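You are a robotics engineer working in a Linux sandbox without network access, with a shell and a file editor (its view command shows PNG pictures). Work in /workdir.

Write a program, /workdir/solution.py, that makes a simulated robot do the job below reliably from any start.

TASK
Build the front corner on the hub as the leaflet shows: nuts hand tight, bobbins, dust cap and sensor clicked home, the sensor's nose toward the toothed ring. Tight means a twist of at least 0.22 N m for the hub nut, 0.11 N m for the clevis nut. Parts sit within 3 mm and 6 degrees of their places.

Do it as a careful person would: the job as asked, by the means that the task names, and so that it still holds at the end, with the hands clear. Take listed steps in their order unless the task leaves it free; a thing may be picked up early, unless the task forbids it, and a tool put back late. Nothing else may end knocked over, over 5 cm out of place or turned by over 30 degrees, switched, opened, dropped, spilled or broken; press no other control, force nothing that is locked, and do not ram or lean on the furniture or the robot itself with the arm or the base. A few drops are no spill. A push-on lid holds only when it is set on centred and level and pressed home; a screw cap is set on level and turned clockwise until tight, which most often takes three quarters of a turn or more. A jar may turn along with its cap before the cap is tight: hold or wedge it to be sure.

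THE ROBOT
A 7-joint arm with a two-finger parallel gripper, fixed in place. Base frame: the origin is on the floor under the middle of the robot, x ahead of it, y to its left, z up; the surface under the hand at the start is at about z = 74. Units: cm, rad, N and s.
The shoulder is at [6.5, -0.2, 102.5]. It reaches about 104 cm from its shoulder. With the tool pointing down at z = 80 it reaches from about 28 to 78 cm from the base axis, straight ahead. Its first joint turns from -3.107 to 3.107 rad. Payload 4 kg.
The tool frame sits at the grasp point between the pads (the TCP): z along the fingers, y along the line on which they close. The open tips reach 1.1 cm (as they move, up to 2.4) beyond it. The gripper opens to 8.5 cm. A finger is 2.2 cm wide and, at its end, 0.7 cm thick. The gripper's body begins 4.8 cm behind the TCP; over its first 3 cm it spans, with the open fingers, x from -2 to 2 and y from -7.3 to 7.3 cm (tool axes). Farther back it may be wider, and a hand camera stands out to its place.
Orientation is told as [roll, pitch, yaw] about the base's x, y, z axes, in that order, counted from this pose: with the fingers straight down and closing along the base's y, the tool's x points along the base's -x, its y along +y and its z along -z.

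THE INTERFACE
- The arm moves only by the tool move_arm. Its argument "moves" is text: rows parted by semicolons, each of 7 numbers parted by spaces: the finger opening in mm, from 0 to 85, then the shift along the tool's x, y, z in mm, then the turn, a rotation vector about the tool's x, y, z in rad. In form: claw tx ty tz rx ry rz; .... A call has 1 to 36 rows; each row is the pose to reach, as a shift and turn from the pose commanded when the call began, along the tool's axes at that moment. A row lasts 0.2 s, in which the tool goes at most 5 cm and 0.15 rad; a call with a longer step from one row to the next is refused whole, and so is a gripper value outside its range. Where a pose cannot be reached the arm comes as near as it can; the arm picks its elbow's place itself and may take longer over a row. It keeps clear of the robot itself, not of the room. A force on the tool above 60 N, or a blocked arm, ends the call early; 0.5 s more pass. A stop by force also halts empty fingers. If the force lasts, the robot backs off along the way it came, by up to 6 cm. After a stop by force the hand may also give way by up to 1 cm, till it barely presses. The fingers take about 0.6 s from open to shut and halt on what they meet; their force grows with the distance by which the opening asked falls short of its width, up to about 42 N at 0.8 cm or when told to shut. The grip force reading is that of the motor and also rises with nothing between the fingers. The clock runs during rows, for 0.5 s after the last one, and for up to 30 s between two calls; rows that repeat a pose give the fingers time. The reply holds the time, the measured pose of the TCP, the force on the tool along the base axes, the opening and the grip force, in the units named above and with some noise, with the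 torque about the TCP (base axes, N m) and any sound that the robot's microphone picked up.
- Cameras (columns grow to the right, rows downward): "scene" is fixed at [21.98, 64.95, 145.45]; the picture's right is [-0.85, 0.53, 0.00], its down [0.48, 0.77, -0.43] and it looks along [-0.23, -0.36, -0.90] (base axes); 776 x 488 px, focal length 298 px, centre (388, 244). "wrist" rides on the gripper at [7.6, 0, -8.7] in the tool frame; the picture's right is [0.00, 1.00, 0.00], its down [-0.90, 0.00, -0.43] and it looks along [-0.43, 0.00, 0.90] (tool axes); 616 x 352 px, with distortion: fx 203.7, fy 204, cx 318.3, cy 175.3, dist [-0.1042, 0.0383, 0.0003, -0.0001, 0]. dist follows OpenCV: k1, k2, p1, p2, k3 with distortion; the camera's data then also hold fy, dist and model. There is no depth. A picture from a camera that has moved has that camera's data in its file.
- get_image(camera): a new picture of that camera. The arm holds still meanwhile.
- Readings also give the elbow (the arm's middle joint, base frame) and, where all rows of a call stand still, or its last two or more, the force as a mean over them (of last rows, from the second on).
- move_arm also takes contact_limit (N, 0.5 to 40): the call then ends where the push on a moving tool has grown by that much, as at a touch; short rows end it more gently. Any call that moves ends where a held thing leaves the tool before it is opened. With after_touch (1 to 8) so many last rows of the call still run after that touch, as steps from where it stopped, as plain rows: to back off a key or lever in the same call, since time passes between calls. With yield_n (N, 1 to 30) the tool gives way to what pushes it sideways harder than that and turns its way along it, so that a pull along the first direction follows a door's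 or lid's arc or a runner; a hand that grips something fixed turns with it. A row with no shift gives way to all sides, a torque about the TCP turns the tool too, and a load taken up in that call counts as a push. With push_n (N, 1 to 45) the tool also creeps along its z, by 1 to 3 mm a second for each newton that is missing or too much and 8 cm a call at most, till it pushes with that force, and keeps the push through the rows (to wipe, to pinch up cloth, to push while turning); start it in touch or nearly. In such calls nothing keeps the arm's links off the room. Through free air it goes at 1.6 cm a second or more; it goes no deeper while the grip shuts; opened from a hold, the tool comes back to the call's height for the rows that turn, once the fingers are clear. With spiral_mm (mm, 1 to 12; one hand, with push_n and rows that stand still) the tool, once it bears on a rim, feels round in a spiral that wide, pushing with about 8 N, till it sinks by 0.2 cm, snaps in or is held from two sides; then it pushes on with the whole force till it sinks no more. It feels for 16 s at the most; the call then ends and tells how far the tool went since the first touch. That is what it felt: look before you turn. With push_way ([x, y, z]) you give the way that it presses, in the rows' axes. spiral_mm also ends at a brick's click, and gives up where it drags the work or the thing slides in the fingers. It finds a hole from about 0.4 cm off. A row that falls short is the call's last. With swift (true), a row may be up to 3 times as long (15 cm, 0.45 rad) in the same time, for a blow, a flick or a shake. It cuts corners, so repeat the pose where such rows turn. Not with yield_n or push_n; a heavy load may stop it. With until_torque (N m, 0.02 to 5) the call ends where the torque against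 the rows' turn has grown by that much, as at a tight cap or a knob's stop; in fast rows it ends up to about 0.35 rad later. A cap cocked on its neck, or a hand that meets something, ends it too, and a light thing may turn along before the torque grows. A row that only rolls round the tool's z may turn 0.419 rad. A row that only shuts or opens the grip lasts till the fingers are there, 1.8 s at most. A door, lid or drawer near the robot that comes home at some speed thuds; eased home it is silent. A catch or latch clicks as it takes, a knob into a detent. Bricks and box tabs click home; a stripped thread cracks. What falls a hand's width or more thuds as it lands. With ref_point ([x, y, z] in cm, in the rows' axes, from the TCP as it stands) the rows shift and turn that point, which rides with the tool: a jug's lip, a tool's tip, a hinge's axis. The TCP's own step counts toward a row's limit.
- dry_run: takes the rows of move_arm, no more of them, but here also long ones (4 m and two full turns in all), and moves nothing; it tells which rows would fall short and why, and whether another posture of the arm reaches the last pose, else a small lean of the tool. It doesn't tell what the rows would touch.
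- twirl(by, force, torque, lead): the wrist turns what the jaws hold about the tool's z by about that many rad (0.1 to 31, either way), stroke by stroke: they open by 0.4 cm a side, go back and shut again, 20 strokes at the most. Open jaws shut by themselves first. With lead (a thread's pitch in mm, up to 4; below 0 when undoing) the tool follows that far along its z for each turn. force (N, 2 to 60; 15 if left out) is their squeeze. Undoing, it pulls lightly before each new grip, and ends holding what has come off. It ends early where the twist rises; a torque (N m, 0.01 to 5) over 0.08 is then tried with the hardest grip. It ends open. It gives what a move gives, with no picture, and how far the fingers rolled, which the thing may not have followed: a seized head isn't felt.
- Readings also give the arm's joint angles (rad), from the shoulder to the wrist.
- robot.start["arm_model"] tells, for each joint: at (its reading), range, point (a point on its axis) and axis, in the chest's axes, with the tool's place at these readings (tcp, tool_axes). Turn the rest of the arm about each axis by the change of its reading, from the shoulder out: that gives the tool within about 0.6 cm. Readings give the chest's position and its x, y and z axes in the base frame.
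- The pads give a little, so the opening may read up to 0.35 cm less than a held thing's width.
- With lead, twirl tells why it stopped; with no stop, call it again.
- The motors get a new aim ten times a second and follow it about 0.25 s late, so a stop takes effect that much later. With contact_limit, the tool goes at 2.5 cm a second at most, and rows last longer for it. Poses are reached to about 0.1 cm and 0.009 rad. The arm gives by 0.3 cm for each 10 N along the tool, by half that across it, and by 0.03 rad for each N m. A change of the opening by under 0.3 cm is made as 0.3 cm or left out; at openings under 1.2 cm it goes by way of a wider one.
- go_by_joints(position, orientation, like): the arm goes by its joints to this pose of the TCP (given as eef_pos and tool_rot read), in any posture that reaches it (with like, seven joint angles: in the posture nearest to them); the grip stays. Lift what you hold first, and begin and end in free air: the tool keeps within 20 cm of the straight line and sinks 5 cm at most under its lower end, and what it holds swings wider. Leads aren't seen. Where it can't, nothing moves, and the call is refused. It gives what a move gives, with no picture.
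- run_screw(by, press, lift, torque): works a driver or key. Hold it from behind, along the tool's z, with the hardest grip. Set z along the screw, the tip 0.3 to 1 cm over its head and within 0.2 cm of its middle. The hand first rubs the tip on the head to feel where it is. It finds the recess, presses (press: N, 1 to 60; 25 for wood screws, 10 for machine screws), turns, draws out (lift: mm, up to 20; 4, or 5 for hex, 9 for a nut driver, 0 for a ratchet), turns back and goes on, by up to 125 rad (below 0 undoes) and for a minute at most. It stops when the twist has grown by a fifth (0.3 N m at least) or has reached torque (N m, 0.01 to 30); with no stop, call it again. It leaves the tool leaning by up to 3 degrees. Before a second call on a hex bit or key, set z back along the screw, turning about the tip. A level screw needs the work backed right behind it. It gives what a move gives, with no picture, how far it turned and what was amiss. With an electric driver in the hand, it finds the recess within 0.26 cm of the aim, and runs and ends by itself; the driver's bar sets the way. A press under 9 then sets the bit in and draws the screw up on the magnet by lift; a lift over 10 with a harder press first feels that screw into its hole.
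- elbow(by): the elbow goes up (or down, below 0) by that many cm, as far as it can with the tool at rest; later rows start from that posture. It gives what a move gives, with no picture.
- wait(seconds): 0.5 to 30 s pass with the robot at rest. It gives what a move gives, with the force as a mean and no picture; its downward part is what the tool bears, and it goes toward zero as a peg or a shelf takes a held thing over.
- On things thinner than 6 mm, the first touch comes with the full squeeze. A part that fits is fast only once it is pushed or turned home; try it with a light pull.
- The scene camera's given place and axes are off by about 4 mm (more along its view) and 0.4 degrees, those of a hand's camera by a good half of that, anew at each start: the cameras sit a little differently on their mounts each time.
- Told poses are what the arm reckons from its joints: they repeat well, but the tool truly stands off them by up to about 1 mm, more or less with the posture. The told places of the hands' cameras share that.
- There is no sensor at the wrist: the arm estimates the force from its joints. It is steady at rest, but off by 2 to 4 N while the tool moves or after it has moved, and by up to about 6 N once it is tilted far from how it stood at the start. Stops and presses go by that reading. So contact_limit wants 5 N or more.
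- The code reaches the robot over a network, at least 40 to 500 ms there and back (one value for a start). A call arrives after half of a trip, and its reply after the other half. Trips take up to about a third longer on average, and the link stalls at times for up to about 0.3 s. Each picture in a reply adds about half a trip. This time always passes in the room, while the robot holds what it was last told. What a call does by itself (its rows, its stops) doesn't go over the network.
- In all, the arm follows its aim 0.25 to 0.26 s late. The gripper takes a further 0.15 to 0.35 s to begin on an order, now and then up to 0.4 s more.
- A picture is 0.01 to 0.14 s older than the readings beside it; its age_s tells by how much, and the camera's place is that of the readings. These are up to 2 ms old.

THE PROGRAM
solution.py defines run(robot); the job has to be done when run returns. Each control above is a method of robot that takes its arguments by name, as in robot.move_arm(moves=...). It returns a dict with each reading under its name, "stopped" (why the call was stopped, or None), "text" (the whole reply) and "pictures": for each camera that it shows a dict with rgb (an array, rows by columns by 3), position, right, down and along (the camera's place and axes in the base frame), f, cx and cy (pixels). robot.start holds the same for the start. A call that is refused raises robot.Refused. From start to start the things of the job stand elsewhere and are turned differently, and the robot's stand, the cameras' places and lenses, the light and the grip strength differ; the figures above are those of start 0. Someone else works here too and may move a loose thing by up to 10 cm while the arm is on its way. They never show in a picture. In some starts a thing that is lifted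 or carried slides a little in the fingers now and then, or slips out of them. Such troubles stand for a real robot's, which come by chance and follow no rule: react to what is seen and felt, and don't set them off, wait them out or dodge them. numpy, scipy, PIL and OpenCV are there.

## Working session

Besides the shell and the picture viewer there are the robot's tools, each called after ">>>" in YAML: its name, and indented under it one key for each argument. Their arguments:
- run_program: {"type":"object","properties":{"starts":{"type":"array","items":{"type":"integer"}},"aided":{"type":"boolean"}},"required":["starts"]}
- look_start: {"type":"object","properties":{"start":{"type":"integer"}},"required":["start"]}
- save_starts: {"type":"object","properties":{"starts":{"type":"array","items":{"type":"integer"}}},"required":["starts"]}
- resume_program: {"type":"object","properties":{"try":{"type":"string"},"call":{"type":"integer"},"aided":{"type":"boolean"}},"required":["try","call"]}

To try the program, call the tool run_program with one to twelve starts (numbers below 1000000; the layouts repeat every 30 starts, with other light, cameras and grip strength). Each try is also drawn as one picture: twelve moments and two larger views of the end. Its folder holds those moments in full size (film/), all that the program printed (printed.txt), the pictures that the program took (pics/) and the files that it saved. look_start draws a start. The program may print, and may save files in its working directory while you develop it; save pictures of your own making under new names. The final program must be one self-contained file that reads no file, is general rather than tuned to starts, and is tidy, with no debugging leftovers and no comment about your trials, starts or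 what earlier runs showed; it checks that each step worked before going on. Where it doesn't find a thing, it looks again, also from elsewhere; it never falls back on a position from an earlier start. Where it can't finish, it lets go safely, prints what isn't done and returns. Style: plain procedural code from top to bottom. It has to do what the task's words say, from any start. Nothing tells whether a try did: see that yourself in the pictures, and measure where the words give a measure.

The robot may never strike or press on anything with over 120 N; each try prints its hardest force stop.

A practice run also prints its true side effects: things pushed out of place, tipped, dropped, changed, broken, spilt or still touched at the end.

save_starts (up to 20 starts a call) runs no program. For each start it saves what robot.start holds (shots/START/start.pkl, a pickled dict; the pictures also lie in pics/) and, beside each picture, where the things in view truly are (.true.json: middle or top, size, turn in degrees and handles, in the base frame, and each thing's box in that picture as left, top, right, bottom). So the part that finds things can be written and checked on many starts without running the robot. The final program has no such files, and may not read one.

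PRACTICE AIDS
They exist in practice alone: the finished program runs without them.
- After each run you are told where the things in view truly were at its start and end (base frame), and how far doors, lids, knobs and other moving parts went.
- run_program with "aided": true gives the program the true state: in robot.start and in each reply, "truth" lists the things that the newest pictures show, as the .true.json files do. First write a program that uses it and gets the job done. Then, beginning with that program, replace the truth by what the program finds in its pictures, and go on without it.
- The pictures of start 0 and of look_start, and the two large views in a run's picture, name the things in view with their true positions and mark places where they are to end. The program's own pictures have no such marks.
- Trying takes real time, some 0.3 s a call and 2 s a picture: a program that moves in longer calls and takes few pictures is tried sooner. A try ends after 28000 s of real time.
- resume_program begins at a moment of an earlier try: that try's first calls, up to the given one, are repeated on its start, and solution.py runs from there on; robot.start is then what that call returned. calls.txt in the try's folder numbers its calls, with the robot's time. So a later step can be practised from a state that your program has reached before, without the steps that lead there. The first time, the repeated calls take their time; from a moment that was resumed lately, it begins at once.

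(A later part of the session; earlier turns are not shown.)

```bash
cd /workdir && cat src/65_search.py
```

```text
# ---------------------------------------------------------------- finding a part that has fallen or been moved

def middle_of(kind, T):
    return apply(T, MODELS[kind]['height'] / 2 * UP)


def foot_of(kind, T):
    return apply(T, MODELS[kind]['hull'])[:, 2].min()


def telling_layer(kind):
    return int(kind in ('sensor', 'clevis nut'))


def turned_over(T, bottom, top):
    return T @ pose((bottom + top) * UP, (PI, 0, 0))


def over_bench(job, points, margin):
    """Whether these points lie so far inside the bench's front and right edges."""
    along, outward, _ = apply(inv(job['hub']), points).T
    return np.all((outward > BENCH_FRONT + margin) & (along < BENCH_RIGHT - margin))


def look_around(job, place, size):
    """Pictures of a place from three sides."""
    job['claw'], views = 85, []
    out, height, tilt = bearing_of(place), 150 + 1.2 * size, np.clip((size - 20) / 200, 0, 0.45)
    for back, aside in ((0.2, 0.65), (0.5, 0), (0.2, -0.65)):
        T = overhead(apply(flat(*place, out), (76 - back * height, aside * height, 0)), out, height, tilt)
        travel(job, shifted(T, rise_over(obstacles(job), apply(T, hand_points(85))) * UP))
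        views.append(look(job))
    return views


def accounted_for(things, colour, points, eye):
    """Which lines of sight, from the eye to these points, meet a body that has this colour."""
    alike = [MODELS[kind] for kind in KINDS if colour in KINDS[kind][3]]
    return hidden(points, eye, [thing for thing in things if any(thing[0] is model for model in alike)])


def patches(job, kind, view, things):
    """The places at which a view shows a patch of the part's colour and size, apart from these things."""
    colour, size = KINDS[kind][3][telling_layer(kind)], 6 if kind == 'sensor' else MODELS[kind]['reach']
    eye = view['camera'][:3, 3]
    grid = ground_grid(eye * (1, 1, 0) + job['bench'] * UP, 1.4 * (eye[2] - job['bench']), 2)
    mask = coloured(view, colour, grid) > 0.5
    known = np.zeros(mask.shape, np.uint8)
    known[mask] = accounted_for(things, colour, grid[mask], eye)
    mask = cv2.medianBlur((mask > cv2.dilate(known, np.ones((5, 5), np.uint8))).astype(np.uint8), 3)
    for loop in cv2.findContours(mask, cv2.RETR_EXTERNAL, cv2.CHAIN_APPROX_SIMPLE)[0]:
        middle, radius = cv2.minEnclosingCircle(loop)
        if 0.4 * size < 2 * radius < 3 * size:
            foot = grid[0, 0] + 2 * np.r_[middle, 0]
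            sight = eye + (foot - eye) * np.arange(60, eye[2] - foot[2] - 6, 2)[:, None] / (eye[2] - foot[2])
            place = sight[np.argmax(np.r_[solid(things, sight - 7 * UP)[:-1], True])]
            halo = np.array([[foot + (2 * radius + 12) * heading(a) for a in np.arange(0, 2 * PI, 0.2)]])
            leaflet = [thing for thing in things if thing[0] is LEAFLET]
            on_bench = (coloured(view, 'wood', halo)[0] > 0.5) | hidden(halo[0], eye, things)
            if (2 * radius * norm(place - eye) / norm(foot - eye) < 1.5 * size
                    and np.mean(on_bench & ~hidden(halo[0], eye, leaflet)) > 0.55):
                yield place, cv2.contourArea(cv2.convexHull(loop)) / (PI * radius ** 2)


def likely_places(job, kind, views, lost_at):
    """Where the part may lie. Full patches that several views show near where it was lost come first."""
    things, apart, places = obstacles(job), MODELS[kind]['reach'] + 12, []
    found = [patch for view in views for patch in patches(job, kind, view, things)]
    for view in views:
        below = view['camera'][:3, 3] * (1, 1, 0) + (job['bench'] + KINDS[kind][2]) * UP
        found += [(middle_of(kind, T), 1) for score, T in sightings(kind, view, below, 200, things) if score > 0.5]

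    def merit(patch):
        support = sum(fullness for place, fullness in found if norm(place - patch[0]) < apart)
        return min(support, 2) + patch[1] - norm((patch[0] - lost_at)[:2]) / 150

    for place, _ in sorted(found, key=merit, reverse=True):
        if over_bench(job, place, -20) and all(norm(place - other) > apart for other in places):
            places.append(place)
    return places


def colour_match(model, T, evidence):
    """How much of a body's outline in the pictures has its colours, less how much has not; and the sum."""
    balance = area = 0.0
    for points, ways, shades in evidence:
        starts, ways = apply(inv(T), points), ways @ T[:3, :3]
        hits = np.array([pierces(model, starts, ways, -300, 300, [layer]) for layer in range(len(shades))])
        shown = np.where(hits, shades, -1).max(axis=0)[hits.any(axis=0)]
        balance, area = balance + shown.sum(), area + np.abs(shown).sum()
    return balance, area


def overflow(model, T, evidence, layer):
    """The share of a band around a body's outline that has the colour of one of its layers, too."""
    alike = []
    for points, ways, shades in evidence:
        hits = pierces(model, apply(inv(T), points), ways @ T[:3, :3], -300, 300, range(len(shades)))
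        outside = cv2.distanceTransform(np.uint8(~hits).reshape(round(len(hits) ** 0.5), -1), cv2.DIST_L2, 3).ravel()
        alike += list(shades[layer][(2 < outside) & (outside < 5)] > 0)
    return np.mean(alike + [False])


def climb(model, T, evidence, steps, freedoms):
    """Shifts and turns a body about its middle, in ever finer steps, for as long as it matches better."""
    middle, best = flat(z=model['height'] / 2), colour_match(model, T, evidence)[0]
    units = np.diag([1, 1, 1] + [1.5 / model['reach']] * 3)[:freedoms]
    for step in steps:
        before = -np.inf
        while best > before:
            before = best
            for twist in step * np.r_[units, -units]:
                moved = nudged(T @ middle, twist) @ inv(middle)
                best, T = max((best, T), (colour_match(model, moved, evidence)[0], moved), key=lambda trial: trial[0])
    return best, T


def match_outline(kind, views, place, things):
    """The pose, any way up, in which a part best fills the patches of its colours near a place, and how well."""
    model, (_, repeats, _, colours) = MODELS[kind], KINDS[kind]
    cell, middle = max(1.0, model['reach'] / 24), flat(z=model['height'] / 2)
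    grid = ground_grid(place, 1.3 * model['reach'] + 20, cell)
    points, evidence = grid.reshape(-1, 3), []
    for view in views:
        eye = view['camera'][:3, 3]
        ways = (eye - points) / norm(eye - points)[:, None]
        free = from_above(view, grid)[1].ravel() & ~hidden(points + 8 * ways, eye, things)
        evidence.append((points, ways, [(2 * coloured(view, colour, grid).ravel() - 1) * free
                                        * ~accounted_for(things, colour, points - 30 * ways, eye) for colour in colours]))
    turns = [flat(yaw=yaw) for yaw in np.arange(0, 2 * PI / (repeats or 24), PI / 6)]
    if kind in ROUND:
        turns += [turn @ pose(turn=(0, PI, 0)) for turn in turns]
        turns += [flat(yaw=yaw) @ pose(turn=(0, 1.4, 0)) @ flat(yaw=spin) for yaw in np.arange(0, 2 * PI, PI / 6)
                  for spin in ((-PI / 2, 0, PI / 2) if repeats == 1 else (0,))]
    guesses = [pose(place) @ turn @ inv(middle) for turn in turns]
    for steps, freedoms, kept in (((5, 2), 3, 8), ((3, 1.5), 6, 2), ((0.8, 0.4), 6, 1)):
        trials = [climb(model, T, evidence, cell * np.array(steps), freedoms) for T in guesses]
        guesses = [T for _, T in sorted(trials, key=lambda trial: -trial[0])[:kept]]
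    balance, area = colour_match(model, guesses[0], evidence)
    dbg('      spill', round(overflow(model, guesses[0], evidence, telling_layer(kind)), 2))  # DEV
    return guesses[0], balance / max(area, 150) - 2 * overflow(model, guesses[0], evidence, telling_layer(kind))


def wrong_way_round(views, T):
    """Whether the dust cap shows its dark inside where its top should be."""
    votes = 0.0
    for view in views:
        eye = apply(inv(T), view['camera'][:3, 3]) - 6 * UP
        circles = [[r * heading(a) + 12 * (eye[2] > 0) * UP for a in np.arange(0, 2 * PI, 0.2)] for r in (9, 14.2)]
        inner, rim = sample(tints(view), project(view, apply(T, circles)))[..., 0].mean(axis=1)
        votes += (rim - inner - 0.12) * eye[2] / norm(eye)
        dbg('      hollow', round(rim - inner, 2), round(eye[2] / norm(eye), 2))  # DEV
    return votes > 0


def stem_up(views, T):
    """Whether the dark mouth of a bobbin's bore lies a stem's length above its head, which is where T has it."""
    mouths = apply(T, [[1.2 * heading(a) + z * UP for a in range(6)] for z in (18, 27)])
    low, high = np.mean([sample(tints(view), project(view, mouths))[..., 0] for view in views], axis=(0, 2))
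    red = np.mean([sample(view['image'], project(view, mouths))[..., 0] for view in views], axis=(0, 2)); dbg('      stem', round(low - high, 2), red)  # DEV
    return high < low


def examine(job, kind, views, place):
    """The pose of the part that these views show near a place, or None."""
    model, things, repeats = MODELS[kind], obstacles(job), KINDS[kind][1]
    T, match = match_outline(kind, views, place, things)
    face = model['layers'][telling_layer(kind)][1:3]
    from_below = (inv(T) @ views[1]['camera'])[2, 3] < 0  # most outlines do not tell the two faces apart
    if from_below and kind != 'sensor' and (kind != 'bobbin' or T[2, 2] < -0.9):
        T = turned_over(T, *face)
    if standing(T):
        spins = np.linspace(0, 2 * PI / repeats, 12 if kind == 'brake disc' else 3, False) if repeats > 2 else (0,)
        guesses = [start @ flat(yaw=spin) for start in (T, flat(*T[:3, 3], yaw_of(T))) for spin in spins]
        T, agreement = max((fit(model, guess, views, (4, 4, 4, 0.1, 0.1, 0.1), 4, things) for guess in guesses),
                           key=lambda result: result[1])
        dbg('      edges', round(agreement, 2))  # DEV
        match = (match + 3 * agreement - 1.6) / 2
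        if lean_of(T) < 1.8 / model['reach']:
            T = flat(*(apply(T, model['height'] * UP) - model['height'] * UP), yaw_of(T))
        if kind == 'bobbin' and stem_up(views, T):
            T = turned_over(T, *face)
    else:
        seen, agreement = fit(model, T, views, (1.5, 1.5, 1.5, 0.15, 0.15, 0.15), 2.5, things)
        dbg('      edges', round(agreement, 2), (inv(job['hub']) @ T)[:3, 2])  # DEV
        T, match = seen if agreement > 0.8 else T, match + (agreement - 0.5) / 2
        if abs(T[2, 2]) < (0.3 if kind == 'sensor' else 0.2):
            middle = flat(z=model['height'] / 2)
            T = nudged(T @ middle, np.r_[0, 0, 0, T[2, 2] * np.cross(UP, T[:3, 2])]) @ inv(middle)
    if kind == 'dust cap' and wrong_way_round(views, T):
        T = turned_over(T, *face)
    over, hull = foot_of(kind, T) - job['bench'], apply(T, model['hull'])
    if over > 15 and sum(hidden(hull, view['camera'][:3, 3], things).mean() < 0.8 for view in views) < 2:
        match = 0.0  # a single view does not tell how far off a patch is
    dbg('NOTE examine', kind, round(match, 2), 'at', apply(inv(job['hub']), middle_of(kind, T)).round(), (inv(job['hub']) @ T)[:3, 2], 'over', round(over, 1))  # DEV
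    for view in views: view['fits'].append((kind, T))  # DEV
    return shifted(T, -over * (over < 2.5) * UP) if match > 0.45 and over > -7 else None


def in_colour(kind, T, views, things):
    """How much of a part's telling face has its colour in these views."""
    model, layer, shares = MODELS[kind], telling_layer(kind), [0.0]
    for view in views:
        chosen = showing(model, T, view, things)
        chosen = chosen[model['points'][chosen, 2] == model['layers'][layer][2]]
        if len(chosen):
            faces = apply(T, [(model['points'] - inward * model['normals'])[chosen] for inward in (1.2, 2.5)])
            shares += list(coloured(view, KINDS[kind][3][layer], faces).max(axis=0))
    return np.mean(shares)


def over_seat(job, kind, seat, views, heights):
    """The pose of a part that these views show at about one of these heights over its seat, or None."""
    lean = 0.02 if len(views) == 1 else 0.08
    fits = [fit(MODELS[kind], seat @ flat(z=z, yaw=yaw), views, (0.7, 0.7, 3, lean, lean, 0.15), 4, job['fixtures'])
            for z in heights for yaw in ((0, 0.35, -0.35) if kind in (*THREADS, 'sensor') else (0,))]
    seen, agreement = max(fits, key=lambda result: result[1])
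    colour = in_colour(kind, seen, views, job['fixtures'])
    dbg('RES', kind, round(agreement, 2), apply(inv(seat), seen[:3, 3]), 'lean', round(lean_of(seen), 3), 'yaw', round(wrap(yaw_of(inv(seat) @ seen), 2 * PI / (KINDS[kind][1] or 1)), 3), 'colour', round(colour, 2))  # DEV
    for view in views: view['fits'].append((kind, seen))  # DEV
    edges_suffice = KINDS[kind][3] == ('black',) or (kind == 'sensor' and len(views) > 1)
    return seen if agreement > 0.6 and (colour > 0.55 or edges_suffice) else None


def lookouts(job, lost_at):
    """Ever wider looks: around where a part was lost, over the whole bench, and under the hub's overhangs."""
    yield look_around(job, lost_at, 70)
    yield survey(job)
    for along, outward in ((-130, 0), (0, -110), (130, 0), (0, 110)):
        yield look_around(job, apply(job['hub'], (along, outward, 0)), 15)


def search(job, step):
    """The pose of a part that has just been lost or missed, or None."""
    kind, seat = step['kind'], job[step['base']] @ step['seat']
    size, lost_at, tried = MODELS[kind]['reach'], job['last seen'][:3, 3] * (1, 1, 0) + job['bench'] * UP, []
    if norm((lost_at - seat[:3, 3])[:2]) < 30 + size:
        T = over_seat(job, kind, seat, look_around(job, seat[:3, 3], size), range(0, step['entry'] + 2, 4))
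        if T is not None:
            return T
    for views in lookouts(job, lost_at):
        update_stock(job, views)
        places = [at for at in likely_places(job, kind, views, lost_at) if all(norm(at - old) > size for old in tried)]
        for place in places[:len(views) // 2 + 1]:
            tried.append(place)
            T = examine(job, kind, look_around(job, place, size), place)
            if T is not None:
                return T
    return None
```

```bash
cd /workdir && cat src/90_run.py
```

```text
# ---------------------------------------------------------------- the job

def prepare(job):
    """Measures the hub and the camera, and finds the parts."""
    views = circle_hub(job)
    calibrate(job, views)
    job['fixtures'] = [(HUB, job['hub'])]
    bench_views = survey(job)
    calibrate(job, views + bench_views)
    job['fixtures'] = [(HUB, job['hub'])] + spot_leaflet(job, bench_views[3:])
    take_stock(job, bench_views, [step['kind'] for step in STEPS], 0.25)


def find_part(job, step):
    """A part for this step. One that is missing from the list comes first: it may lie in the way."""
    kind = step['kind']
    needed, listed = (sum(thing['kind'] == kind for thing in job[which]) for which in ('to do', 'loose'))
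    T = search(job, step) if listed < needed else None
    if T is not None:
        if job['turning over'] and T[:3, 2] @ job['last seen'][:3, 2] < 0:
            T = turned_over(T, 0, MODELS[kind]['height'])
        return dict(kind=kind, pose=T, listed=False)
    for index, part in enumerate(job['loose']):
        if part['kind'] == kind:
            return job['loose'].pop(index)
    raise Setback(f'no {kind} is to be seen')


def bring(job, step):
    """Gets a part onto its seat, short of a push or a turn. Returns the seat and the part's height over it."""
    kind = step['kind']
    for _ in range(5):
        part = find_part(job, step)
        job['last seen'] = part['pose']
        left = (part['pose'] - job[step['base']] @ step['seat'])[2, 3]
        seat = flat(*(part['pose'][:3, 3] - left * UP), yaw_of(part['pose']))
        if misfit(job, step, shifted(part['pose'], -np.clip(left, 0, step['short']) * (kind in THREADS) * UP)) < 1:
            hover_over(job, kind, part['pose'])
            return seat, left
        if not take(job, part, step):
            retrieve(job, part)
        elif plan_seating(job, step, job['held'])[0] < IMPOSSIBLE:
            seat = put_on(job, step)
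            if kind not in THREADS:
                let_go(job, kind)
            return seat, step['short']
        lay_down(job, kind)
    raise Setback(f'the {kind} does not stay upright')


def fit_part(job, step):
    kind = step['kind']
    seat, left = bring(job, step)
    if kind in THREADS:
        screw_down(job, step, seat, left)
    if kind == 'seal ring':
        push_down(job, job['hub'] @ step['seat'])
    if kind == 'sensor':
        hover_over(job, kind, inspect(job, step, seat))
    if kind in CLICKING:
        click_home(job, step, seat)
    seen = inspect(job, step, seat)
    if kind == 'upright':
        job['upright'] = seen = job['hub'] @ step['seat']
    job['fixtures'].append((MODELS[kind], seen))


def regroup(job):
    """After a setback: lays down a part that is still in the hand, or else draws the fingers out."""
    if job['held'] is not None and job['opening'] > 4:
        lay_down(job, job['taken']['kind'])
    else:
        job['held'] = None
        set_claw(job, job['opening'] + 8)
        move(job, job['tool'] @ flat(z=-30), step=10)


def persist(job, work, *details):
    """Does a piece of work, and begins it anew after a setback."""
    job.update({'clicked': False, 'turning over': False, 'grips tried': [], 'last seen': job['tool']})
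    for attempt in range(8):
        try:
            if attempt:
                regroup(job)
            return work(job, *details)
        except (Setback, job['robot'].Refused) as trouble:
            print(f'Setback: {trouble}.')
            dbg('SETBACK', trouble); look(job)  # DEV
            if attempt and 'to be seen' in str(trouble): break  # DEV
    raise Setback('there were too many setbacks in one step')


def park(job):
    """Takes the open hand up and clear of the work."""
    for attempt in range(3):
        try:
            if attempt or job['to do']:
                regroup(job)
            job['claw'] = 85
            return travel(job, waiting_pose(job))
        except (Setback, job['robot'].Refused) as trouble:
            print(f'Setback: {trouble}.')


def run(robot):
    job = {'robot': robot, 'arm': robot.start['arm_model'], 'claw': 85, 'mount': pose(), 'camera shifts': [],
           'joint errors': np.zeros(7), 'to do': list(STEPS), 'fixtures': [], 'loose': [], 'rests': [],
           'surveys': 0, 'held': None, 'clicked': False}
    try:
        note(job, robot.start)
        persist(job, prepare)
        while job['to do']:
            if snap(job, str(len(STEPS) - len(job['to do'])) + ' ' + job['to do'][0]['kind']): break  # DEV
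            persist(job, fit_part, job['to do'][0])
            job['to do'].pop(0)
    except (Setback, robot.Refused) as trouble:
        print(f'Stopped: {trouble}.')
    if job['fixtures']:
        park(job)
    print('Not fitted: ' + ', '.join(step['kind'] for step in job['to do']) if job['to do'] else 'All parts are fitted.')
```

```bash
cd /workdir && cat src/00_head.py src/10_shapes.py src/20_parts.py
```

```text
"""Builds the front corner on the hub, step by step as the leaflet shows.

Lengths are in mm and poses are 4 x 4 matrices in the base frame. Parts are found by colour and
outline in the wrist camera's pictures, and measured by fitting their edges to those pictures.
"""
import cv2
import numpy as np
from scipy.ndimage import map_coordinates
from scipy.spatial.transform import Rotation

PI = np.pi
UP = np.array([0.0, 0.0, 1.0])


class Setback(Exception):
    """A step did not work out."""


# ---------------------------------------------------------------- poses

def pose(p=(0, 0, 0), turn=(0, 0, 0)):
    T = np.eye(4)
    T[:3, :3] = Rotation.from_rotvec(turn).as_matrix()
    T[:3, 3] = p
    return T


def flat(x=0.0, y=0.0, z=0.0, yaw=0.0):
    return pose((x, y, z), (0, 0, yaw))


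def inv(T):
    return np.linalg.inv(T)


def apply(T, points):
    return np.asarray(points, float) @ T[:3, :3].T + T[:3, 3]


def shifted(T, by):
    return pose(by) @ T


def nudged(T, twist):
    """T shifted by twist[:3] and turned about its own origin by twist[3:], along the base axes."""
    moved = pose(turn=twist[3:]) @ T
    moved[:3, 3] = T[:3, 3] + twist[:3]
    return moved


def twist_between(A, B):
    return np.r_[B[:3, 3] - A[:3, 3], Rotation.from_matrix(B[:3, :3] @ A[:3, :3].T).as_rotvec()]


def lever(A, B):
    """Takes a twist about the origin of A to the same twist about the origin of B."""
    return np.block([[np.eye(3), np.cross(np.eye(3), (A - B)[:3, 3])], [np.zeros((3, 3)), np.eye(3)]])


def yaw_of(T):
    return np.arctan2(T[1, 0], T[0, 0])


def lean_of(T):
    return np.arccos(np.clip(abs(T[2, 2]), 0, 1))


def standing(T):
    return T[2, 2] > 0.85


def wrap(angle, period=2 * PI):
    return (angle + period / 2) % period - period / 2


def heading(angle):
    return np.array([np.cos(angle), np.sin(angle), 0.0])


def norm(v):
    return np.linalg.norm(v, axis=-1)


# ---------------------------------------------------------------- outlines, as signed distances

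def circle(r, cx=0.0, cy=0.0):
    return lambda x, y: np.hypot(x - cx, y - cy) - r


def box(x0, x1, y0, y1, corner=0.0):
    def distance(x, y):
        dx = np.maximum(x0 - x, x - x1) + corner
        dy = np.maximum(y0 - y, y - y1) + corner
        return np.hypot(np.maximum(dx, 0), np.maximum(dy, 0)) + np.minimum(np.maximum(dx, dy), 0) - corner
    return distance


def repeated(shape, count, phase=0.0):
    def distance(x, y):
        r, angle = np.hypot(x, y), wrap(np.arctan2(y, x) - phase, 2 * PI / count)
        return shape(r * np.cos(angle), r * np.sin(angle))
    return distance


def mirrored(shape):
    return lambda x, y: shape(x, np.abs(y))


def joined(*shapes):
    return lambda x, y: np.min([shape(x, y) for shape in shapes], axis=0)


def cut(shape, *holes):
    return lambda x, y: np.maximum(shape(x, y), -joined(*holes)(x, y))


def ring(outer, inner):
    return cut(circle(outer), circle(inner))


def hexagon(flats):
    return repeated(lambda x, y: x - flats / 2, 6)


def taper(x0, half0, x1, half1):
    return lambda x, y: np.max([x0 - x, x - x1, np.abs(y) - np.interp(x, (x0, x1), (half0, half1))], axis=0)


def gear(root, tip, teeth):
    def distance(x, y):
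        rise = np.clip(1.25 - 1.7 * np.abs(wrap(teeth * np.arctan2(y, x))) / PI, 0, 1)
        return np.hypot(x, y) - root - (tip - root) * rise
    return distance


def outline(shape, grid, reach, cell, spacing):
    """Points along a shape's outline, and the outward normals there."""
    loops = cv2.findContours((grid < 0).astype(np.uint8), cv2.RETR_LIST, cv2.CHAIN_APPROX_NONE)[0]
    picks = [loop[np.linspace(0, len(loop), max(8, int(len(loop) * cell / spacing)), False).astype(int), 0]
             for loop in loops if len(loop) > 8]
    points = np.vstack(picks) * cell - reach
    for _ in range(4):
        x, y = points.T
        slope = np.c_[shape(x + 0.05, y) - shape(x - 0.05, y), shape(x, y + 0.05) - shape(x, y - 0.05)] / 0.1
        size = np.maximum(norm(slope), 0.3)[:, None]
        points = points - shape(x, y)[:, None] * slope / size ** 2
    return points, slope / size


def body(reach, *layers):
    """A body made of layers (outline, bottom, top, edges), all within reach of its axis.

    The edges that show in a picture: T all of the top outline, t and b the top and the bottom
    outline where they stand out against what is behind them.
    """
    cell, spacing = max(0.2, reach / 200), np.clip(reach / 40, 0.6, 1.6)
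    axis = np.arange(-reach, reach + cell, cell)
    grids, hull, rows = [], [], [np.zeros((0, 7))]
    for shape, bottom, top, edges in layers:
        grids.append(shape(*np.meshgrid(axis, axis)).astype(np.float32))
        hull += [(x, y, z) for x, y in outline(shape, grids[-1], reach, cell, 6 * spacing)[0] for z in (bottom, top)]
        for edge in edges:
            points, normals = outline(shape, grids[-1], reach, cell, spacing)
            tags = np.tile([bottom if edge == 'b' else top, 0, edge == 'T'], (len(points), 1))
            rows.append(np.c_[points, tags[:, 0], normals, tags[:, 1:]])
    rows = np.vstack(rows)
    radii = [np.hypot(*np.meshgrid(axis, axis))[grid < -0.1].max() for grid in grids]
    return dict(layers=layers, grids=grids, radii=radii, reach=reach, cell=cell, hull=np.array(hull),
                points=rows[:, :3], normals=rows[:, 3:6], creased=rows[:, 6] > 0, height=np.max(hull, axis=0)[2])


def inside(model, layer, points, margin=0.0):
    near = np.clip(points[..., 1::-1], -model['reach'], model['reach'])
    index = np.moveaxis(near + model['reach'], -1, 0) / model['cell']
    distance = map_coordinates(model['grids'][layer], index, order=1, mode='nearest')
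    return distance + norm(points[..., 1::-1] - near) < margin


def pierces(model, starts, ways, near, far, layers=None):
    """Which of the rays, given in the body's frame, pass through it between these distances."""
    hit = np.zeros(len(starts), bool)
    (x, y, z), (dx, dy, dz) = starts.T, ways.T
    rise, run = np.where(np.abs(dz) < 1e-3, 1e-3, dz), np.maximum(dx * dx + dy * dy, 1e-9)
    middle = -(x * dx + y * dy) / run
    nearest = x * x + y * y - middle ** 2 * run
    for layer in layers or range(len(model['layers'])):
        _, bottom, top, _ = model['layers'][layer]
        span = np.sqrt(np.maximum(model['radii'][layer] ** 2 - nearest, 0) / run)
        a, b = (bottom + 0.03 - z) / rise, (top - 0.03 - z) / rise
        first = np.maximum(np.maximum(np.minimum(a, b), near), middle - span)
        last = np.minimum(np.minimum(np.maximum(a, b), far), middle + span)
        test = np.flatnonzero((last > first) & ~hit)
        steps = first[test, None] + (last - first)[test, None] * np.linspace(0, 1, 10)
        hit[test] = inside(model, layer, starts[test, None] + steps[..., None] * ways[test, None], -0.05).any(axis=1)
    return hit


# ---------------------------------------------------------------- the things of the job

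STUD_X, STUD_Y = -80.0, 22.0
BOBBIN_CIRCLE = 56.2
NOTCHES = repeated(circle(6.35, BOBBIN_CIRCLE), 6, PI / 6)
STUD_HOLES = mirrored(circle(4.4, 0, STUD_Y))
CLEVIS_FACE = joined(box(-15, 15, -33, 33, 5.3), mirrored(box(-45.9, 0, 7.9, 15, 1.5)), box(-19, 0, -12, 12))
DRILLINGS = [repeated(circle(2.1, 69.15 + 7 * row), 18, np.radians(5 * row)) for row in range(3)]
UPRIGHT_FACE = joined(circle(35.65), box(-70, 39, -19.1, 19.1), taper(38.3, 19.1, 110, 13), circle(13, 110),
                      box(-97, -63, -34, 34, 6))
UPRIGHT_HOLES = [circle(29.5), circle(8.7, -50), circle(5.2, 45), circle(7.8, 67), circle(6.3, 87), circle(5.3, 110)]

# The hub's frame lies on the bench under the spindle, with x toward the tall pin.
HUB = body(140, (box(-100, 128, -82, 82), 0, 8.6, 't'), (circle(48), 8.6, 25, ''),
           (repeated(circle(6, 76), 3), 8.6, 41, 't'),
           (cut(circle(55.6), NOTCHES, repeated(circle(7.3, 40), 6)), 42.5, 46.2, 't'),
           (circle(22), 47, 53, ''), (circle(15), 53, 125, ''), (circle(12), 125, 135, ''),
           (circle(9, 110), 8.6, 75, ''), (circle(4.7, 110), 75, 105, ''))
BENCH_FRONT, BENCH_RIGHT = -230.0, 640.0  # the edges of the bench, to which the hub is bolted, in that frame

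# The leaflet's frame lies in the middle of its foot; it leans back along y.
LEAFLET = body(225, *[(box(-215, 215, 0.45 * z - 3, 200), z, z + 40, '') for z in range(0, 280, 40)])

# A part's frame lies in its underside.
MODELS = {
    'brake disc': body(94, (cut(ring(90.1, 56.4), NOTCHES, *DRILLINGS), 0, 4.6, 'T')),
    'upright': body(126, (cut(UPRIGHT_FACE, *UPRIGHT_HOLES), 13, 35, 'T'), (ring(35.6, 23), 0, 26, ''),
                    (mirrored(circle(3.6, STUD_X, STUD_Y)), 35, 59.2, 'T')),
    'bobbin': body(12, (ring(9.1, 4.1), 9.1, 18.4, 'tb'), (circle(6), 0, 9.1, '')),
    'shim': body(37, (cut(box(-14.8, 14.8, -32.8, 32.8, 4.7), STUD_HOLES), 0.2, 3.3, 'tb')),
    'spacer': body(22, (ring(19.2, 15.95), 0.25, 14.1, 'tb')),
    'hub nut': body(27, (cut(hexagon(40.75), circle(14.9), ring(40, 23.1)), 0.3, 12, 'Tb')),
    'dust cap': body(19, (circle(15.85), -0.4, 11.5, 'tb'), (circle(13), 11.5, 13, '')),
    'clevis': body(50, (cut(CLEVIS_FACE, STUD_HOLES), 0, 11.5, 't')),
    'seal ring': body(28, (ring(24.9, 15.3), 1, 6.8, 'tb')),
    'toothed ring': body(31, (cut(gear(24.9, 28, 24), circle(15.35)), 0, 9.8, 't')),
    'bearing': body(30, (ring(23.9, 19), 11.5, 13.1, 'T'), (ring(27.5, 15.3), 0, 11.5, '')),
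    'sensor': body(18, (circle(7.9), 12, 34.3, 'tb'), (box(-14.5, -7, -3.9, 3.9), 19.6, 26, 'Tb'),
                   (circle(5), 0, 12, ''), (circle(6.5), 34.3, 36, '')),
    'clevis nut': body(11, (circle(3), 11, 11, ''),
                       (cut(hexagon(13.5), circle(4.35), ring(20, 7.4)), 0, 11, 'T')),
}

# What these parts are laid out on, roughly.
RESTS = {
    'brake disc': body(100, (repeated(box(26, 38, -95, 95), 2), -16, 0, 'T')),
    'bobbin': body(35, (circle(32), -5, 9, '')),
    'sensor': body(37, (circle(34), -5, 12, '')),
    'shim': body(37, (box(-22, 22, -20, 20), -12, -1, '')),
}

# How many there are, how often each repeats in a turn, how high it lies over the bench when laid out,
# and the colours of its first layers.
KINDS = {
    'brake disc': (1, 6, 16, ('grey',)),
    'upright': (1, 1, 0, ('grey',)),
    'bobbin': (6, 0, 5, ('red', 'red')),
    'shim': (1, 2, 12, ('purple',)),
    'spacer': (1, 0, 0, ('green',)),
    'hub nut': (1, 6, 0, ('blue',)),
    'dust cap': (1, 0, 0, ('yellow',)),
    'clevis': (1, 1, 0, ('black',)),
    'seal ring': (1, 0, 0, ('black',)),
    'toothed ring': (1, 24, 0, ('black',)),
    'bearing': (2, 0, 0, ('orange',)),
    'sensor': (1, 1, 5, ('black', 'orange', 'grey')),
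    'clevis nut': (2, 6, 0, ('hollow', 'brass')),
}

# The leaflet's steps: the part, what it is fitted to, its seat there, how far above the seat it begins to
# engage, and how far above the seat the hand is done with lowering it.
STEPS = [dict(zip(('kind', 'base', 'seat', 'entry', 'short'), row)) for row in (
    ('brake disc', 'hub', flat(z=41.6), 8, 11),
    *[('bobbin', 'hub', flat(yaw=PI / 6 + k * PI / 3) @ flat(BOBBIN_CIRCLE, 0, 37), 10, 1.5)
      for k in (0, 3, 1, 4, 2, 5)],
    ('seal ring', 'hub', flat(z=53.6), 82, 57),
    ('bearing', 'hub', flat(z=62), 73, 5),
    ('spacer', 'hub', flat(z=74.5), 61, 0),
    ('upright', 'hub', flat(z=62), 73, 0),
    ('bearing', 'hub', flat(z=88.5), 47, 7),
    ('toothed ring', 'hub', flat(z=102), 33, 0),
    ('hub nut', 'hub', flat(z=112), 23, 6.3),
    ('dust cap', 'hub', flat(z=126), 9, 1),
    ('sensor', 'upright', flat(45, 0, 22.8), 12, 1.3),
    ('shim', 'upright', flat(STUD_X, 0, 35), 24, 3.5),
    ('clevis', 'upright', flat(STUD_X, 0, 38), 21, 0),
    ('clevis nut', 'upright', flat(STUD_X, STUD_Y, 50), 9, 6.2),
    ('clevis nut', 'upright', flat(STUD_X, -STUD_Y, 50), 9, 6.2))]
ROUND = [kind for kind in KINDS if MODELS[kind]['reach'] < 35]  # these may come to lie on their sides
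CLICKING = ('bobbin', 'dust cap', 'sensor')

# The pitch, and the least torque that counts as tight in N m.
THREADS = {'hub nut': (1.5, 0.22), 'clevis nut': (1.0, 0.11)}

# Each colour is above zero where it holds. Its arguments tell how much lighter, redder and bluer than
# the bench's wood a pixel is, as logarithms.
COLOURS = {
    'wood': lambda light, red, blue: [0.17 - blue, blue + 0.35, red + 0.2, 0.25 - red, light + 1.0],
    'grey': lambda light, red, blue: [blue - 0.17, 0.55 - blue, -0.07 - red, red + 0.4, light + 0.5],
    'black': lambda light, red, blue: [blue - 0.1, 0.65 - blue, 0.05 - red, red + 0.45, (-0.3 - light) / 2],
    'hollow': lambda light, red, blue: [(-0.85 - light) / 7, 0.45 - red, 0.55 - blue],
    'red': lambda light, red, blue: [(red - 0.5 + 0.5 * blue) / 3, 0.65 - blue],
    'orange': lambda light, red, blue: [1.3 * (red + blue - 0.16), red + 0.05, 0.45 - blue, light + 0.9],
    'yellow': lambda light, red, blue: [-0.35 - blue, red + 0.3, light + 0.4],
    'brass': lambda light, red, blue: [1.5 * (-0.15 - blue - 0.5 * red), 0.2 - red, red + 0.25],
    'green': lambda light, red, blue: [-0.35 - red, 0.2 - blue],
    'blue': lambda light, red, blue: [-0.35 - red, blue - 0.55],
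    'purple': lambda light, red, blue: [red - 0.02, blue - 0.6],
}
```

```bash
cd /workdir && cat src/30_fit.py src/60_find.py
```

```text
# ---------------------------------------------------------------- measuring in pictures

def project(view, points):
    local = apply(inv(view['camera']), points)
    depth = np.maximum(local[..., 2], 1.0)
    x, y = local[..., 0] / depth, local[..., 1] / depth
    k1, k2, p1, p2, k3 = view['dist']
    r2 = np.minimum(x * x + y * y, 9.0)
    radial = 1 + r2 * (k1 + r2 * (k2 + r2 * k3))
    bent = [x * radial + 2 * p1 * x * y + p2 * (r2 + 2 * x * x), y * radial + p1 * (r2 + 2 * y * y) + 2 * p2 * x * y]
    return np.stack(bent, axis=-1) * view['focal'] + view['centre']


def sample(image, pixels, how=cv2.INTER_LINEAR):
    pixels = np.clip(pixels, -50, 5000).astype(np.float32)
    return cv2.remap(image, pixels[..., 0], pixels[..., 1], how)


def tip_reach(opening):
    """How far the fingertips stand out beyond the TCP; they swing on links of 57 mm."""
    return np.sqrt(57.15 ** 2 - (opening / 2 - 6) ** 2) - 32.6


def clear_of_hand(view, opening):
    """The pixels that neither the fingers nor the picture's border spoil."""
    clear = np.zeros(view['image'].shape[:2], np.uint8)
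    clear[4:-4, 4:-4] = 1
    half, tip = opening / 2, tip_reach(opening)
    pad = [(11.5, half, tip), (11.5, half + 5, tip), (11.5, half + 5, tip - 39), (11.5, half, tip - 39)]
    back = [(9, half + 2, tip), (9, half + 9, tip), (10, half + 16, tip - 36), (10, half + 2, tip - 39)]
    links = [(14, half + 2, tip - 36), (15, half + 32, tip - 42), (20, 75, -55), (19, 6, -58)]
    palm = [(16, 0, -48), (16, 40, -48), (38, 75, -70), (38, 0, -70)]
    for piece in (pad, back, links, palm):
        for side in (-1, 1):
            corners = [(front * x, side * y, z) for x, y, z in piece for front in (-1, 1)]
            hull = cv2.convexHull(np.rint(project(view, apply(view['tool'], corners))).astype(np.int32))
            cv2.fillConvexPoly(clear, hull, 0)
    return cv2.erode(clear, np.ones((3, 3), np.uint8))


def hidden(points, eye, things):
    """Which points one of these bodies hides from the eye."""
    hit = np.zeros(len(points), bool)
    for model, T in things:
        starts = apply(inv(T), points)
        ways = apply(inv(T), eye) - starts
        hit |= pierces(model, starts, ways / norm(ways)[:, None], 1.0, 300)
    return hit


def showing(model, T, view, others=()):
    """The indices of the body's edge points that this view shows."""
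    points = apply(T, model['points'])
    keep = np.flatnonzero(sample(view['clear'], project(view, points)[None], cv2.INTER_NEAREST)[0])
    eye = view['camera'][:3, 3]
    local, normals = model['points'][keep], model['normals'][keep]
    ways = apply(inv(T), eye) - local
    ways /= norm(ways)[:, None]
    starts = local + 0.1 * normals
    behind = pierces(model, starts, -ways, 0.3, 3.0) & ~model['creased'][keep]
    keep = keep[~(pierces(model, starts, ways, 0.3, 4.0) | pierces(model, starts, ways, 4.0, 300) | behind)]
    return keep[~hidden(points[keep], eye, others)]


def edge_offsets(model, T, view, chosen, search):
    """For edge points: how many pixels off the picture's edge lies, how clear it is, and pixels per mm."""
    points = apply(T, model['points'][chosen])
    pixels = project(view, points)
    rates = np.stack([project(view, points + 0.1 * axis) - pixels for axis in np.eye(3)], axis=2) / 0.1
    along = np.einsum('nij,nj->ni', rates, np.cross(UP, model['normals'][chosen]) @ T[:3, :3].T)
    along /= np.maximum(norm(along), 1e-6)[:, None]
    across = np.c_[-along[:, 1], along[:, 0]]
    steps = np.arange(-search - 1.5, search + 1.6, 0.5)
    line = pixels[:, None] + steps[None, :, None] * across[:, None]
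    profile = np.mean([sample(view['image'], line + s * along[:, None], cv2.INTER_CUBIC) for s in (-0.7, 0, 0.7)], 0)
    slope = (profile[:, 4:] + profile[:, 3:-1] - profile[:, 1:-3] - profile[:, :-4]) / 3
    grey = slope.mean(axis=2, keepdims=True)
    slope = norm(grey + 2.0 * (slope - grey))
    left, mid, right = slope[:, :-2], slope[:, 1:-1], slope[:, 2:]
    places = steps[3:-3]
    merit = mid * (mid >= left) * (mid > right) * np.exp(-0.5 * (places / search) ** 2)
    best = np.arange(len(points)), merit.argmax(axis=1)
    bend = np.minimum(left[best] - 2 * mid[best] + right[best], -1e-6)
    offset = places[best[1]] + np.clip(0.25 * (left[best] - right[best]) / bend, -0.5, 0.5)
    clarity = np.clip((mid[best] - 5) / 20, 0, 1) * (merit[best] > 0)
    return points, offset, clarity, np.einsum('ni,nij->nj', across, rates)


def edge_equations(model, T, view, chosen, search, origin):
    """Weighted equations for a twist of the body about origin, and the share of edges that agree."""
    points, offset, clarity, rate = edge_offsets(model, T, view, chosen, search)
    weight = np.sqrt(clarity / (1 + (offset / (0.25 * search)) ** 2)) / max(0.6, 0.15 * search)
    agree = (np.abs(offset) < 0.8) & (clarity > 0.15)
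    return np.c_[rate, np.cross(points - origin, rate)] * weight[:, None], offset * weight, agree


def fit(model, T, views, slack, search=6, others=()):
    """Fits a body's pose to pictures. slack: how far each of the six freedoms may be off.

    Returns the pose and the share of its edges that are found where they should be.
    """
    start, stiffness = T, np.diag(1 / np.maximum(slack, 1e-5) ** 2)
    searches = [s for s in (24, 16, 10, 6, 4, 2.5) if s <= search for _ in range(2)] + [1.5] * 4
    for turn, reach in enumerate(searches):
        if turn in (0, len(searches) - 4):
            chosen = [showing(model, T, view, others) for view in views]
        sets = [edge_equations(model, T, v, c, reach, T[:3, 3]) for v, c in zip(views, chosen) if len(c) > 10]
        if not sets:
            return start, 0.0
        A, b, agree = (np.concatenate(column) for column in zip(*sets))
        T = nudged(T, np.linalg.solve(A.T @ A + stiffness, A.T @ b + stiffness @ twist_between(T, start)))
    return T, agree.mean()



# ---------------------------------------------------------------- finding the parts

def tints(view):
    """Lightness, redness and blueness of each pixel, against the wood in that picture."""
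    if 'tints' not in view:
        red, green, blue = np.moveaxis(np.log(view['image'] + 10), 2, 0)
        values = np.stack([green, red - green, blue - green], axis=-1)
        wood = (view['clear'] > 0) & (abs(red - green - 0.27) < 0.17) & (abs(green - blue - 0.33) < 0.17)
        view['tints'] = values - (np.median(values[wood], axis=0) if wood.any() else np.float32((5, 0.2, -0.3)))
    return view['tints']


def coloured(view, colour, points):
    """How much the picture shows this colour at a grid of points, from 0 to 1."""
    pixels = project(view, points)
    margin = np.min(COLOURS[colour](*np.moveaxis(sample(tints(view), pixels), 2, 0)), axis=0)
    return np.clip(0.5 + margin / 0.15, 0, 1) * sample(view['clear'], pixels, cv2.INTER_NEAREST)


def stencil(shape, reach, cell, yaw):
    """A filter that answers to a patch of this shape with nothing like it right around."""
    half = cell * np.ceil((reach + 8) / cell)
    x, y, _ = np.moveaxis(apply(flat(yaw=-yaw), ground_grid(0, half, cell)), 2, 0)
    distance = shape(x, y)
    face, band = distance < 0, (distance > 1.5) & (distance < 6 + cell)
    return (face / face.sum() - band / band.sum()).astype(np.float32)


def covered(things, points, margin):
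    """Which points lie over or under one of these bodies."""
    hit = np.zeros(points.shape[:-1], bool)
    for model, T in things:
        near = norm(points[..., :2] - T[:2, 3]) < 1.42 * model['reach'] + margin
        local = apply(inv(T), points[near])
        hit[near] |= np.any([inside(model, layer, local, margin) for layer in range(len(model['layers']))], axis=0)
    return hit


def solid(things, points):
    """Which points lie within one of these bodies."""
    hit = np.zeros(len(points), bool)
    for model, T in things:
        local = apply(inv(T), points)
        for layer, (_, bottom, top, _) in enumerate(model['layers']):
            hit |= inside(model, layer, local) & (bottom < local[:, 2]) & (local[:, 2] < top)
    return hit


def spot(kind, view, centre, half, taken, bare):
    """Likely poses of a part whose underside lies level with the centre of a square, each with a score.

    bare: the share of wood that has to show around the part for the full score.
    """
    model, (count, repeats, _, colours) = MODELS[kind], KINDS[kind]
    reach = model['reach']
    cell = np.clip(reach / 45, 1.0, 5.0)
    grid = ground_grid(centre, half + reach, cell)
    maps = [coloured(view, colour, grid + layer[2] * UP) for colour, layer in zip(colours[:2], model['layers'])]
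    yaws = np.arange(0, 2 * PI / repeats, min(2.5 * cell / reach, 1.6 / repeats)) if repeats else [0.0]
    scores = np.array([sum(weight * cv2.filter2D(image, -1, stencil(layer[0], reach, cell, yaw), borderType=0)
                           for weight, image, layer in zip((1, 0.4), maps, model['layers'])) for yaw in yaws])
    halo = np.maximum(stencil(ring(reach + 8, reach), reach, cell, 0), 0)
    best = scores.max(axis=0) * np.minimum(cv2.filter2D(coloured(view, 'wood', grid), -1, halo) / bare, 1)
    sight = grid - view['camera'][:3, 3]
    best[covered(taken, grid, 6) | covered(taken, grid - sight / sight[..., 2:] * model['layers'][0][2], 6)] = 0
    found = []
    while len(found) < count + 2 and best.max() > 0.2:
        at = np.unravel_index(best.argmax(), best.shape)
        found.append((best[at], flat(*grid[at], yaws[scores[:, at[0], at[1]].argmax()])))
        best[norm(grid - grid[at]) < 1.2 * reach] = 0
    return found


def sightings(kind, view, centre, half, taken, bare=0.8):
    """Parts of this kind in a view, fitted to their edges; the surest comes first."""
    found = []
    for score, T in spot(kind, view, centre, half, taken, bare):
        T, agreement = fit(MODELS[kind], T, [view], (5, 5, 0.5, 0, 0, 0.2), search=4)
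        found.append((score * agreement, T))
    return sorted(found, key=lambda sighting: -sighting[0])


def spot_leaflet(job, views):
    """Where the leaflet stands: the wide stretch behind the hub at which the wood gives way to paper."""
    grid = ground_grid(apply(job['hub'], (80, 280, 0)), 420, 4)
    paper = np.max([coloured(view, 'grey', grid) for view in views], axis=0)
    wood = np.max([coloured(view, 'wood', grid) for view in views], axis=0)
    best = 0.4, None
    for yaw in yaw_of(job['hub']) + np.arange(-0.7, 0.71, 0.025):
        x, y, _ = np.moveaxis(apply(flat(yaw=-yaw), ground_grid(0, 240, 4)), 2, 0)
        sheet, before = box(-210, 210, 0, 16)(x, y) < 0, box(-230, 230, -16, 16)(x, y) < 0
        before &= ~sheet
        score = cv2.filter2D(paper - wood, -1, sheet / sheet.sum() - before / before.sum(), borderType=0) / 2
        if score.max() > best[0]:
            best = score.max(), flat(*grid[np.unravel_index(score.argmax(), score.shape)], yaw)
    return [] if best[1] is None else [(LEAFLET, best[1])]


def rest_under(kind, T, view):
    """The rest that a part is laid out on. The disc's rails show through its hole."""
    turns = [T @ flat(yaw=k * PI / 3) for k in range(3 if kind == 'brake disc' else 1)]
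    return RESTS[kind], max(turns, key=lambda turned: len(turns) > 1 and fit(
        RESTS[kind], turned, [view], (1, 1, 0, 0, 0, 0.02), 2.5, [(MODELS[kind], T)])[1])


def take_stock(job, views, wanted, least):
    """Lists the wanted parts in job['loose'] and their rests in job['rests'], as these views show them."""
    for kind in [kind for kind in KINDS if kind in wanted]:
        taken, level = job['fixtures'] + loose_bodies(job), (job['bench'] + KINDS[kind][2]) * UP
        found = [(score, T, view) for view in views
                 for score, T in sightings(kind, view, view['camera'][:3, 3] * (1, 1, 0) + level, 200, taken)]
        dbg('NOTE stock' * (least > 0.3), kind, wanted.count(kind), [(round(s, 2), *apply(inv(job['hub']), T[:3, 3])[:2].astype(int).tolist()) for s, T, _ in sorted(found, key=lambda x: -x[0]) if s > least - 0.1][:8])  # DEV
        count = wanted.count(kind)
        for score, T, view in sorted(found, key=lambda seen: -seen[0]):
            if count and score > least and all(norm((T - part['pose'])[:2, 3]) > 15 for part in job['loose']):
                job['loose'].append(dict(kind=kind, pose=T, listed=True))
                job['rests'] += [rest_under(kind, T, view)] if kind in RESTS else []
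                count -= 1


def still_there(job, part, views):
    """False if these views show that a listed part has left its place."""
    model, T = MODELS[part['kind']], part['pose']
    near = [view for view in views if norm((view['camera'] - T)[:2, 3]) < (view['camera'] - T)[2, 3]
            and len(showing(model, T, view, job['fixtures'])) > len(model['points']) / 3]
    return not near or fit(model, T, near, (2, 2, 1, 0, 0, 0.05), 2.5, job['fixtures'])[1] > 0.45


def update_stock(job, views):
    """Follows the listed parts that have been moved."""
    moved = [part for part in job['loose'] if not still_there(job, part, views)]
    job['loose'] = [part for part in job['loose'] if all(part is not other for other in moved)]
    take_stock(job, views, [part['kind'] for part in moved], 0.6)


def survey(job):
    """Pictures of the whole bench around the hub, each time from somewhat different places."""
    views, shift = [], (0, 70, -70)[job['surveys'] % 3]
    job['surveys'] += 1
    near = [(along, -110, 290, 0.15) for along in (-280, 50, 380)]
    far = [(along, 80, 330, 0.45) for along in (380, 50, -280)]
    for along, outward, height, tilt in near + far:
        place = apply(job['hub'], (along + shift, outward, 0))
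        (move if views else travel)(job, overhead(place, yaw_of(job['hub']) + PI / 2, height, tilt))
        views.append(look(job))
    return views
```

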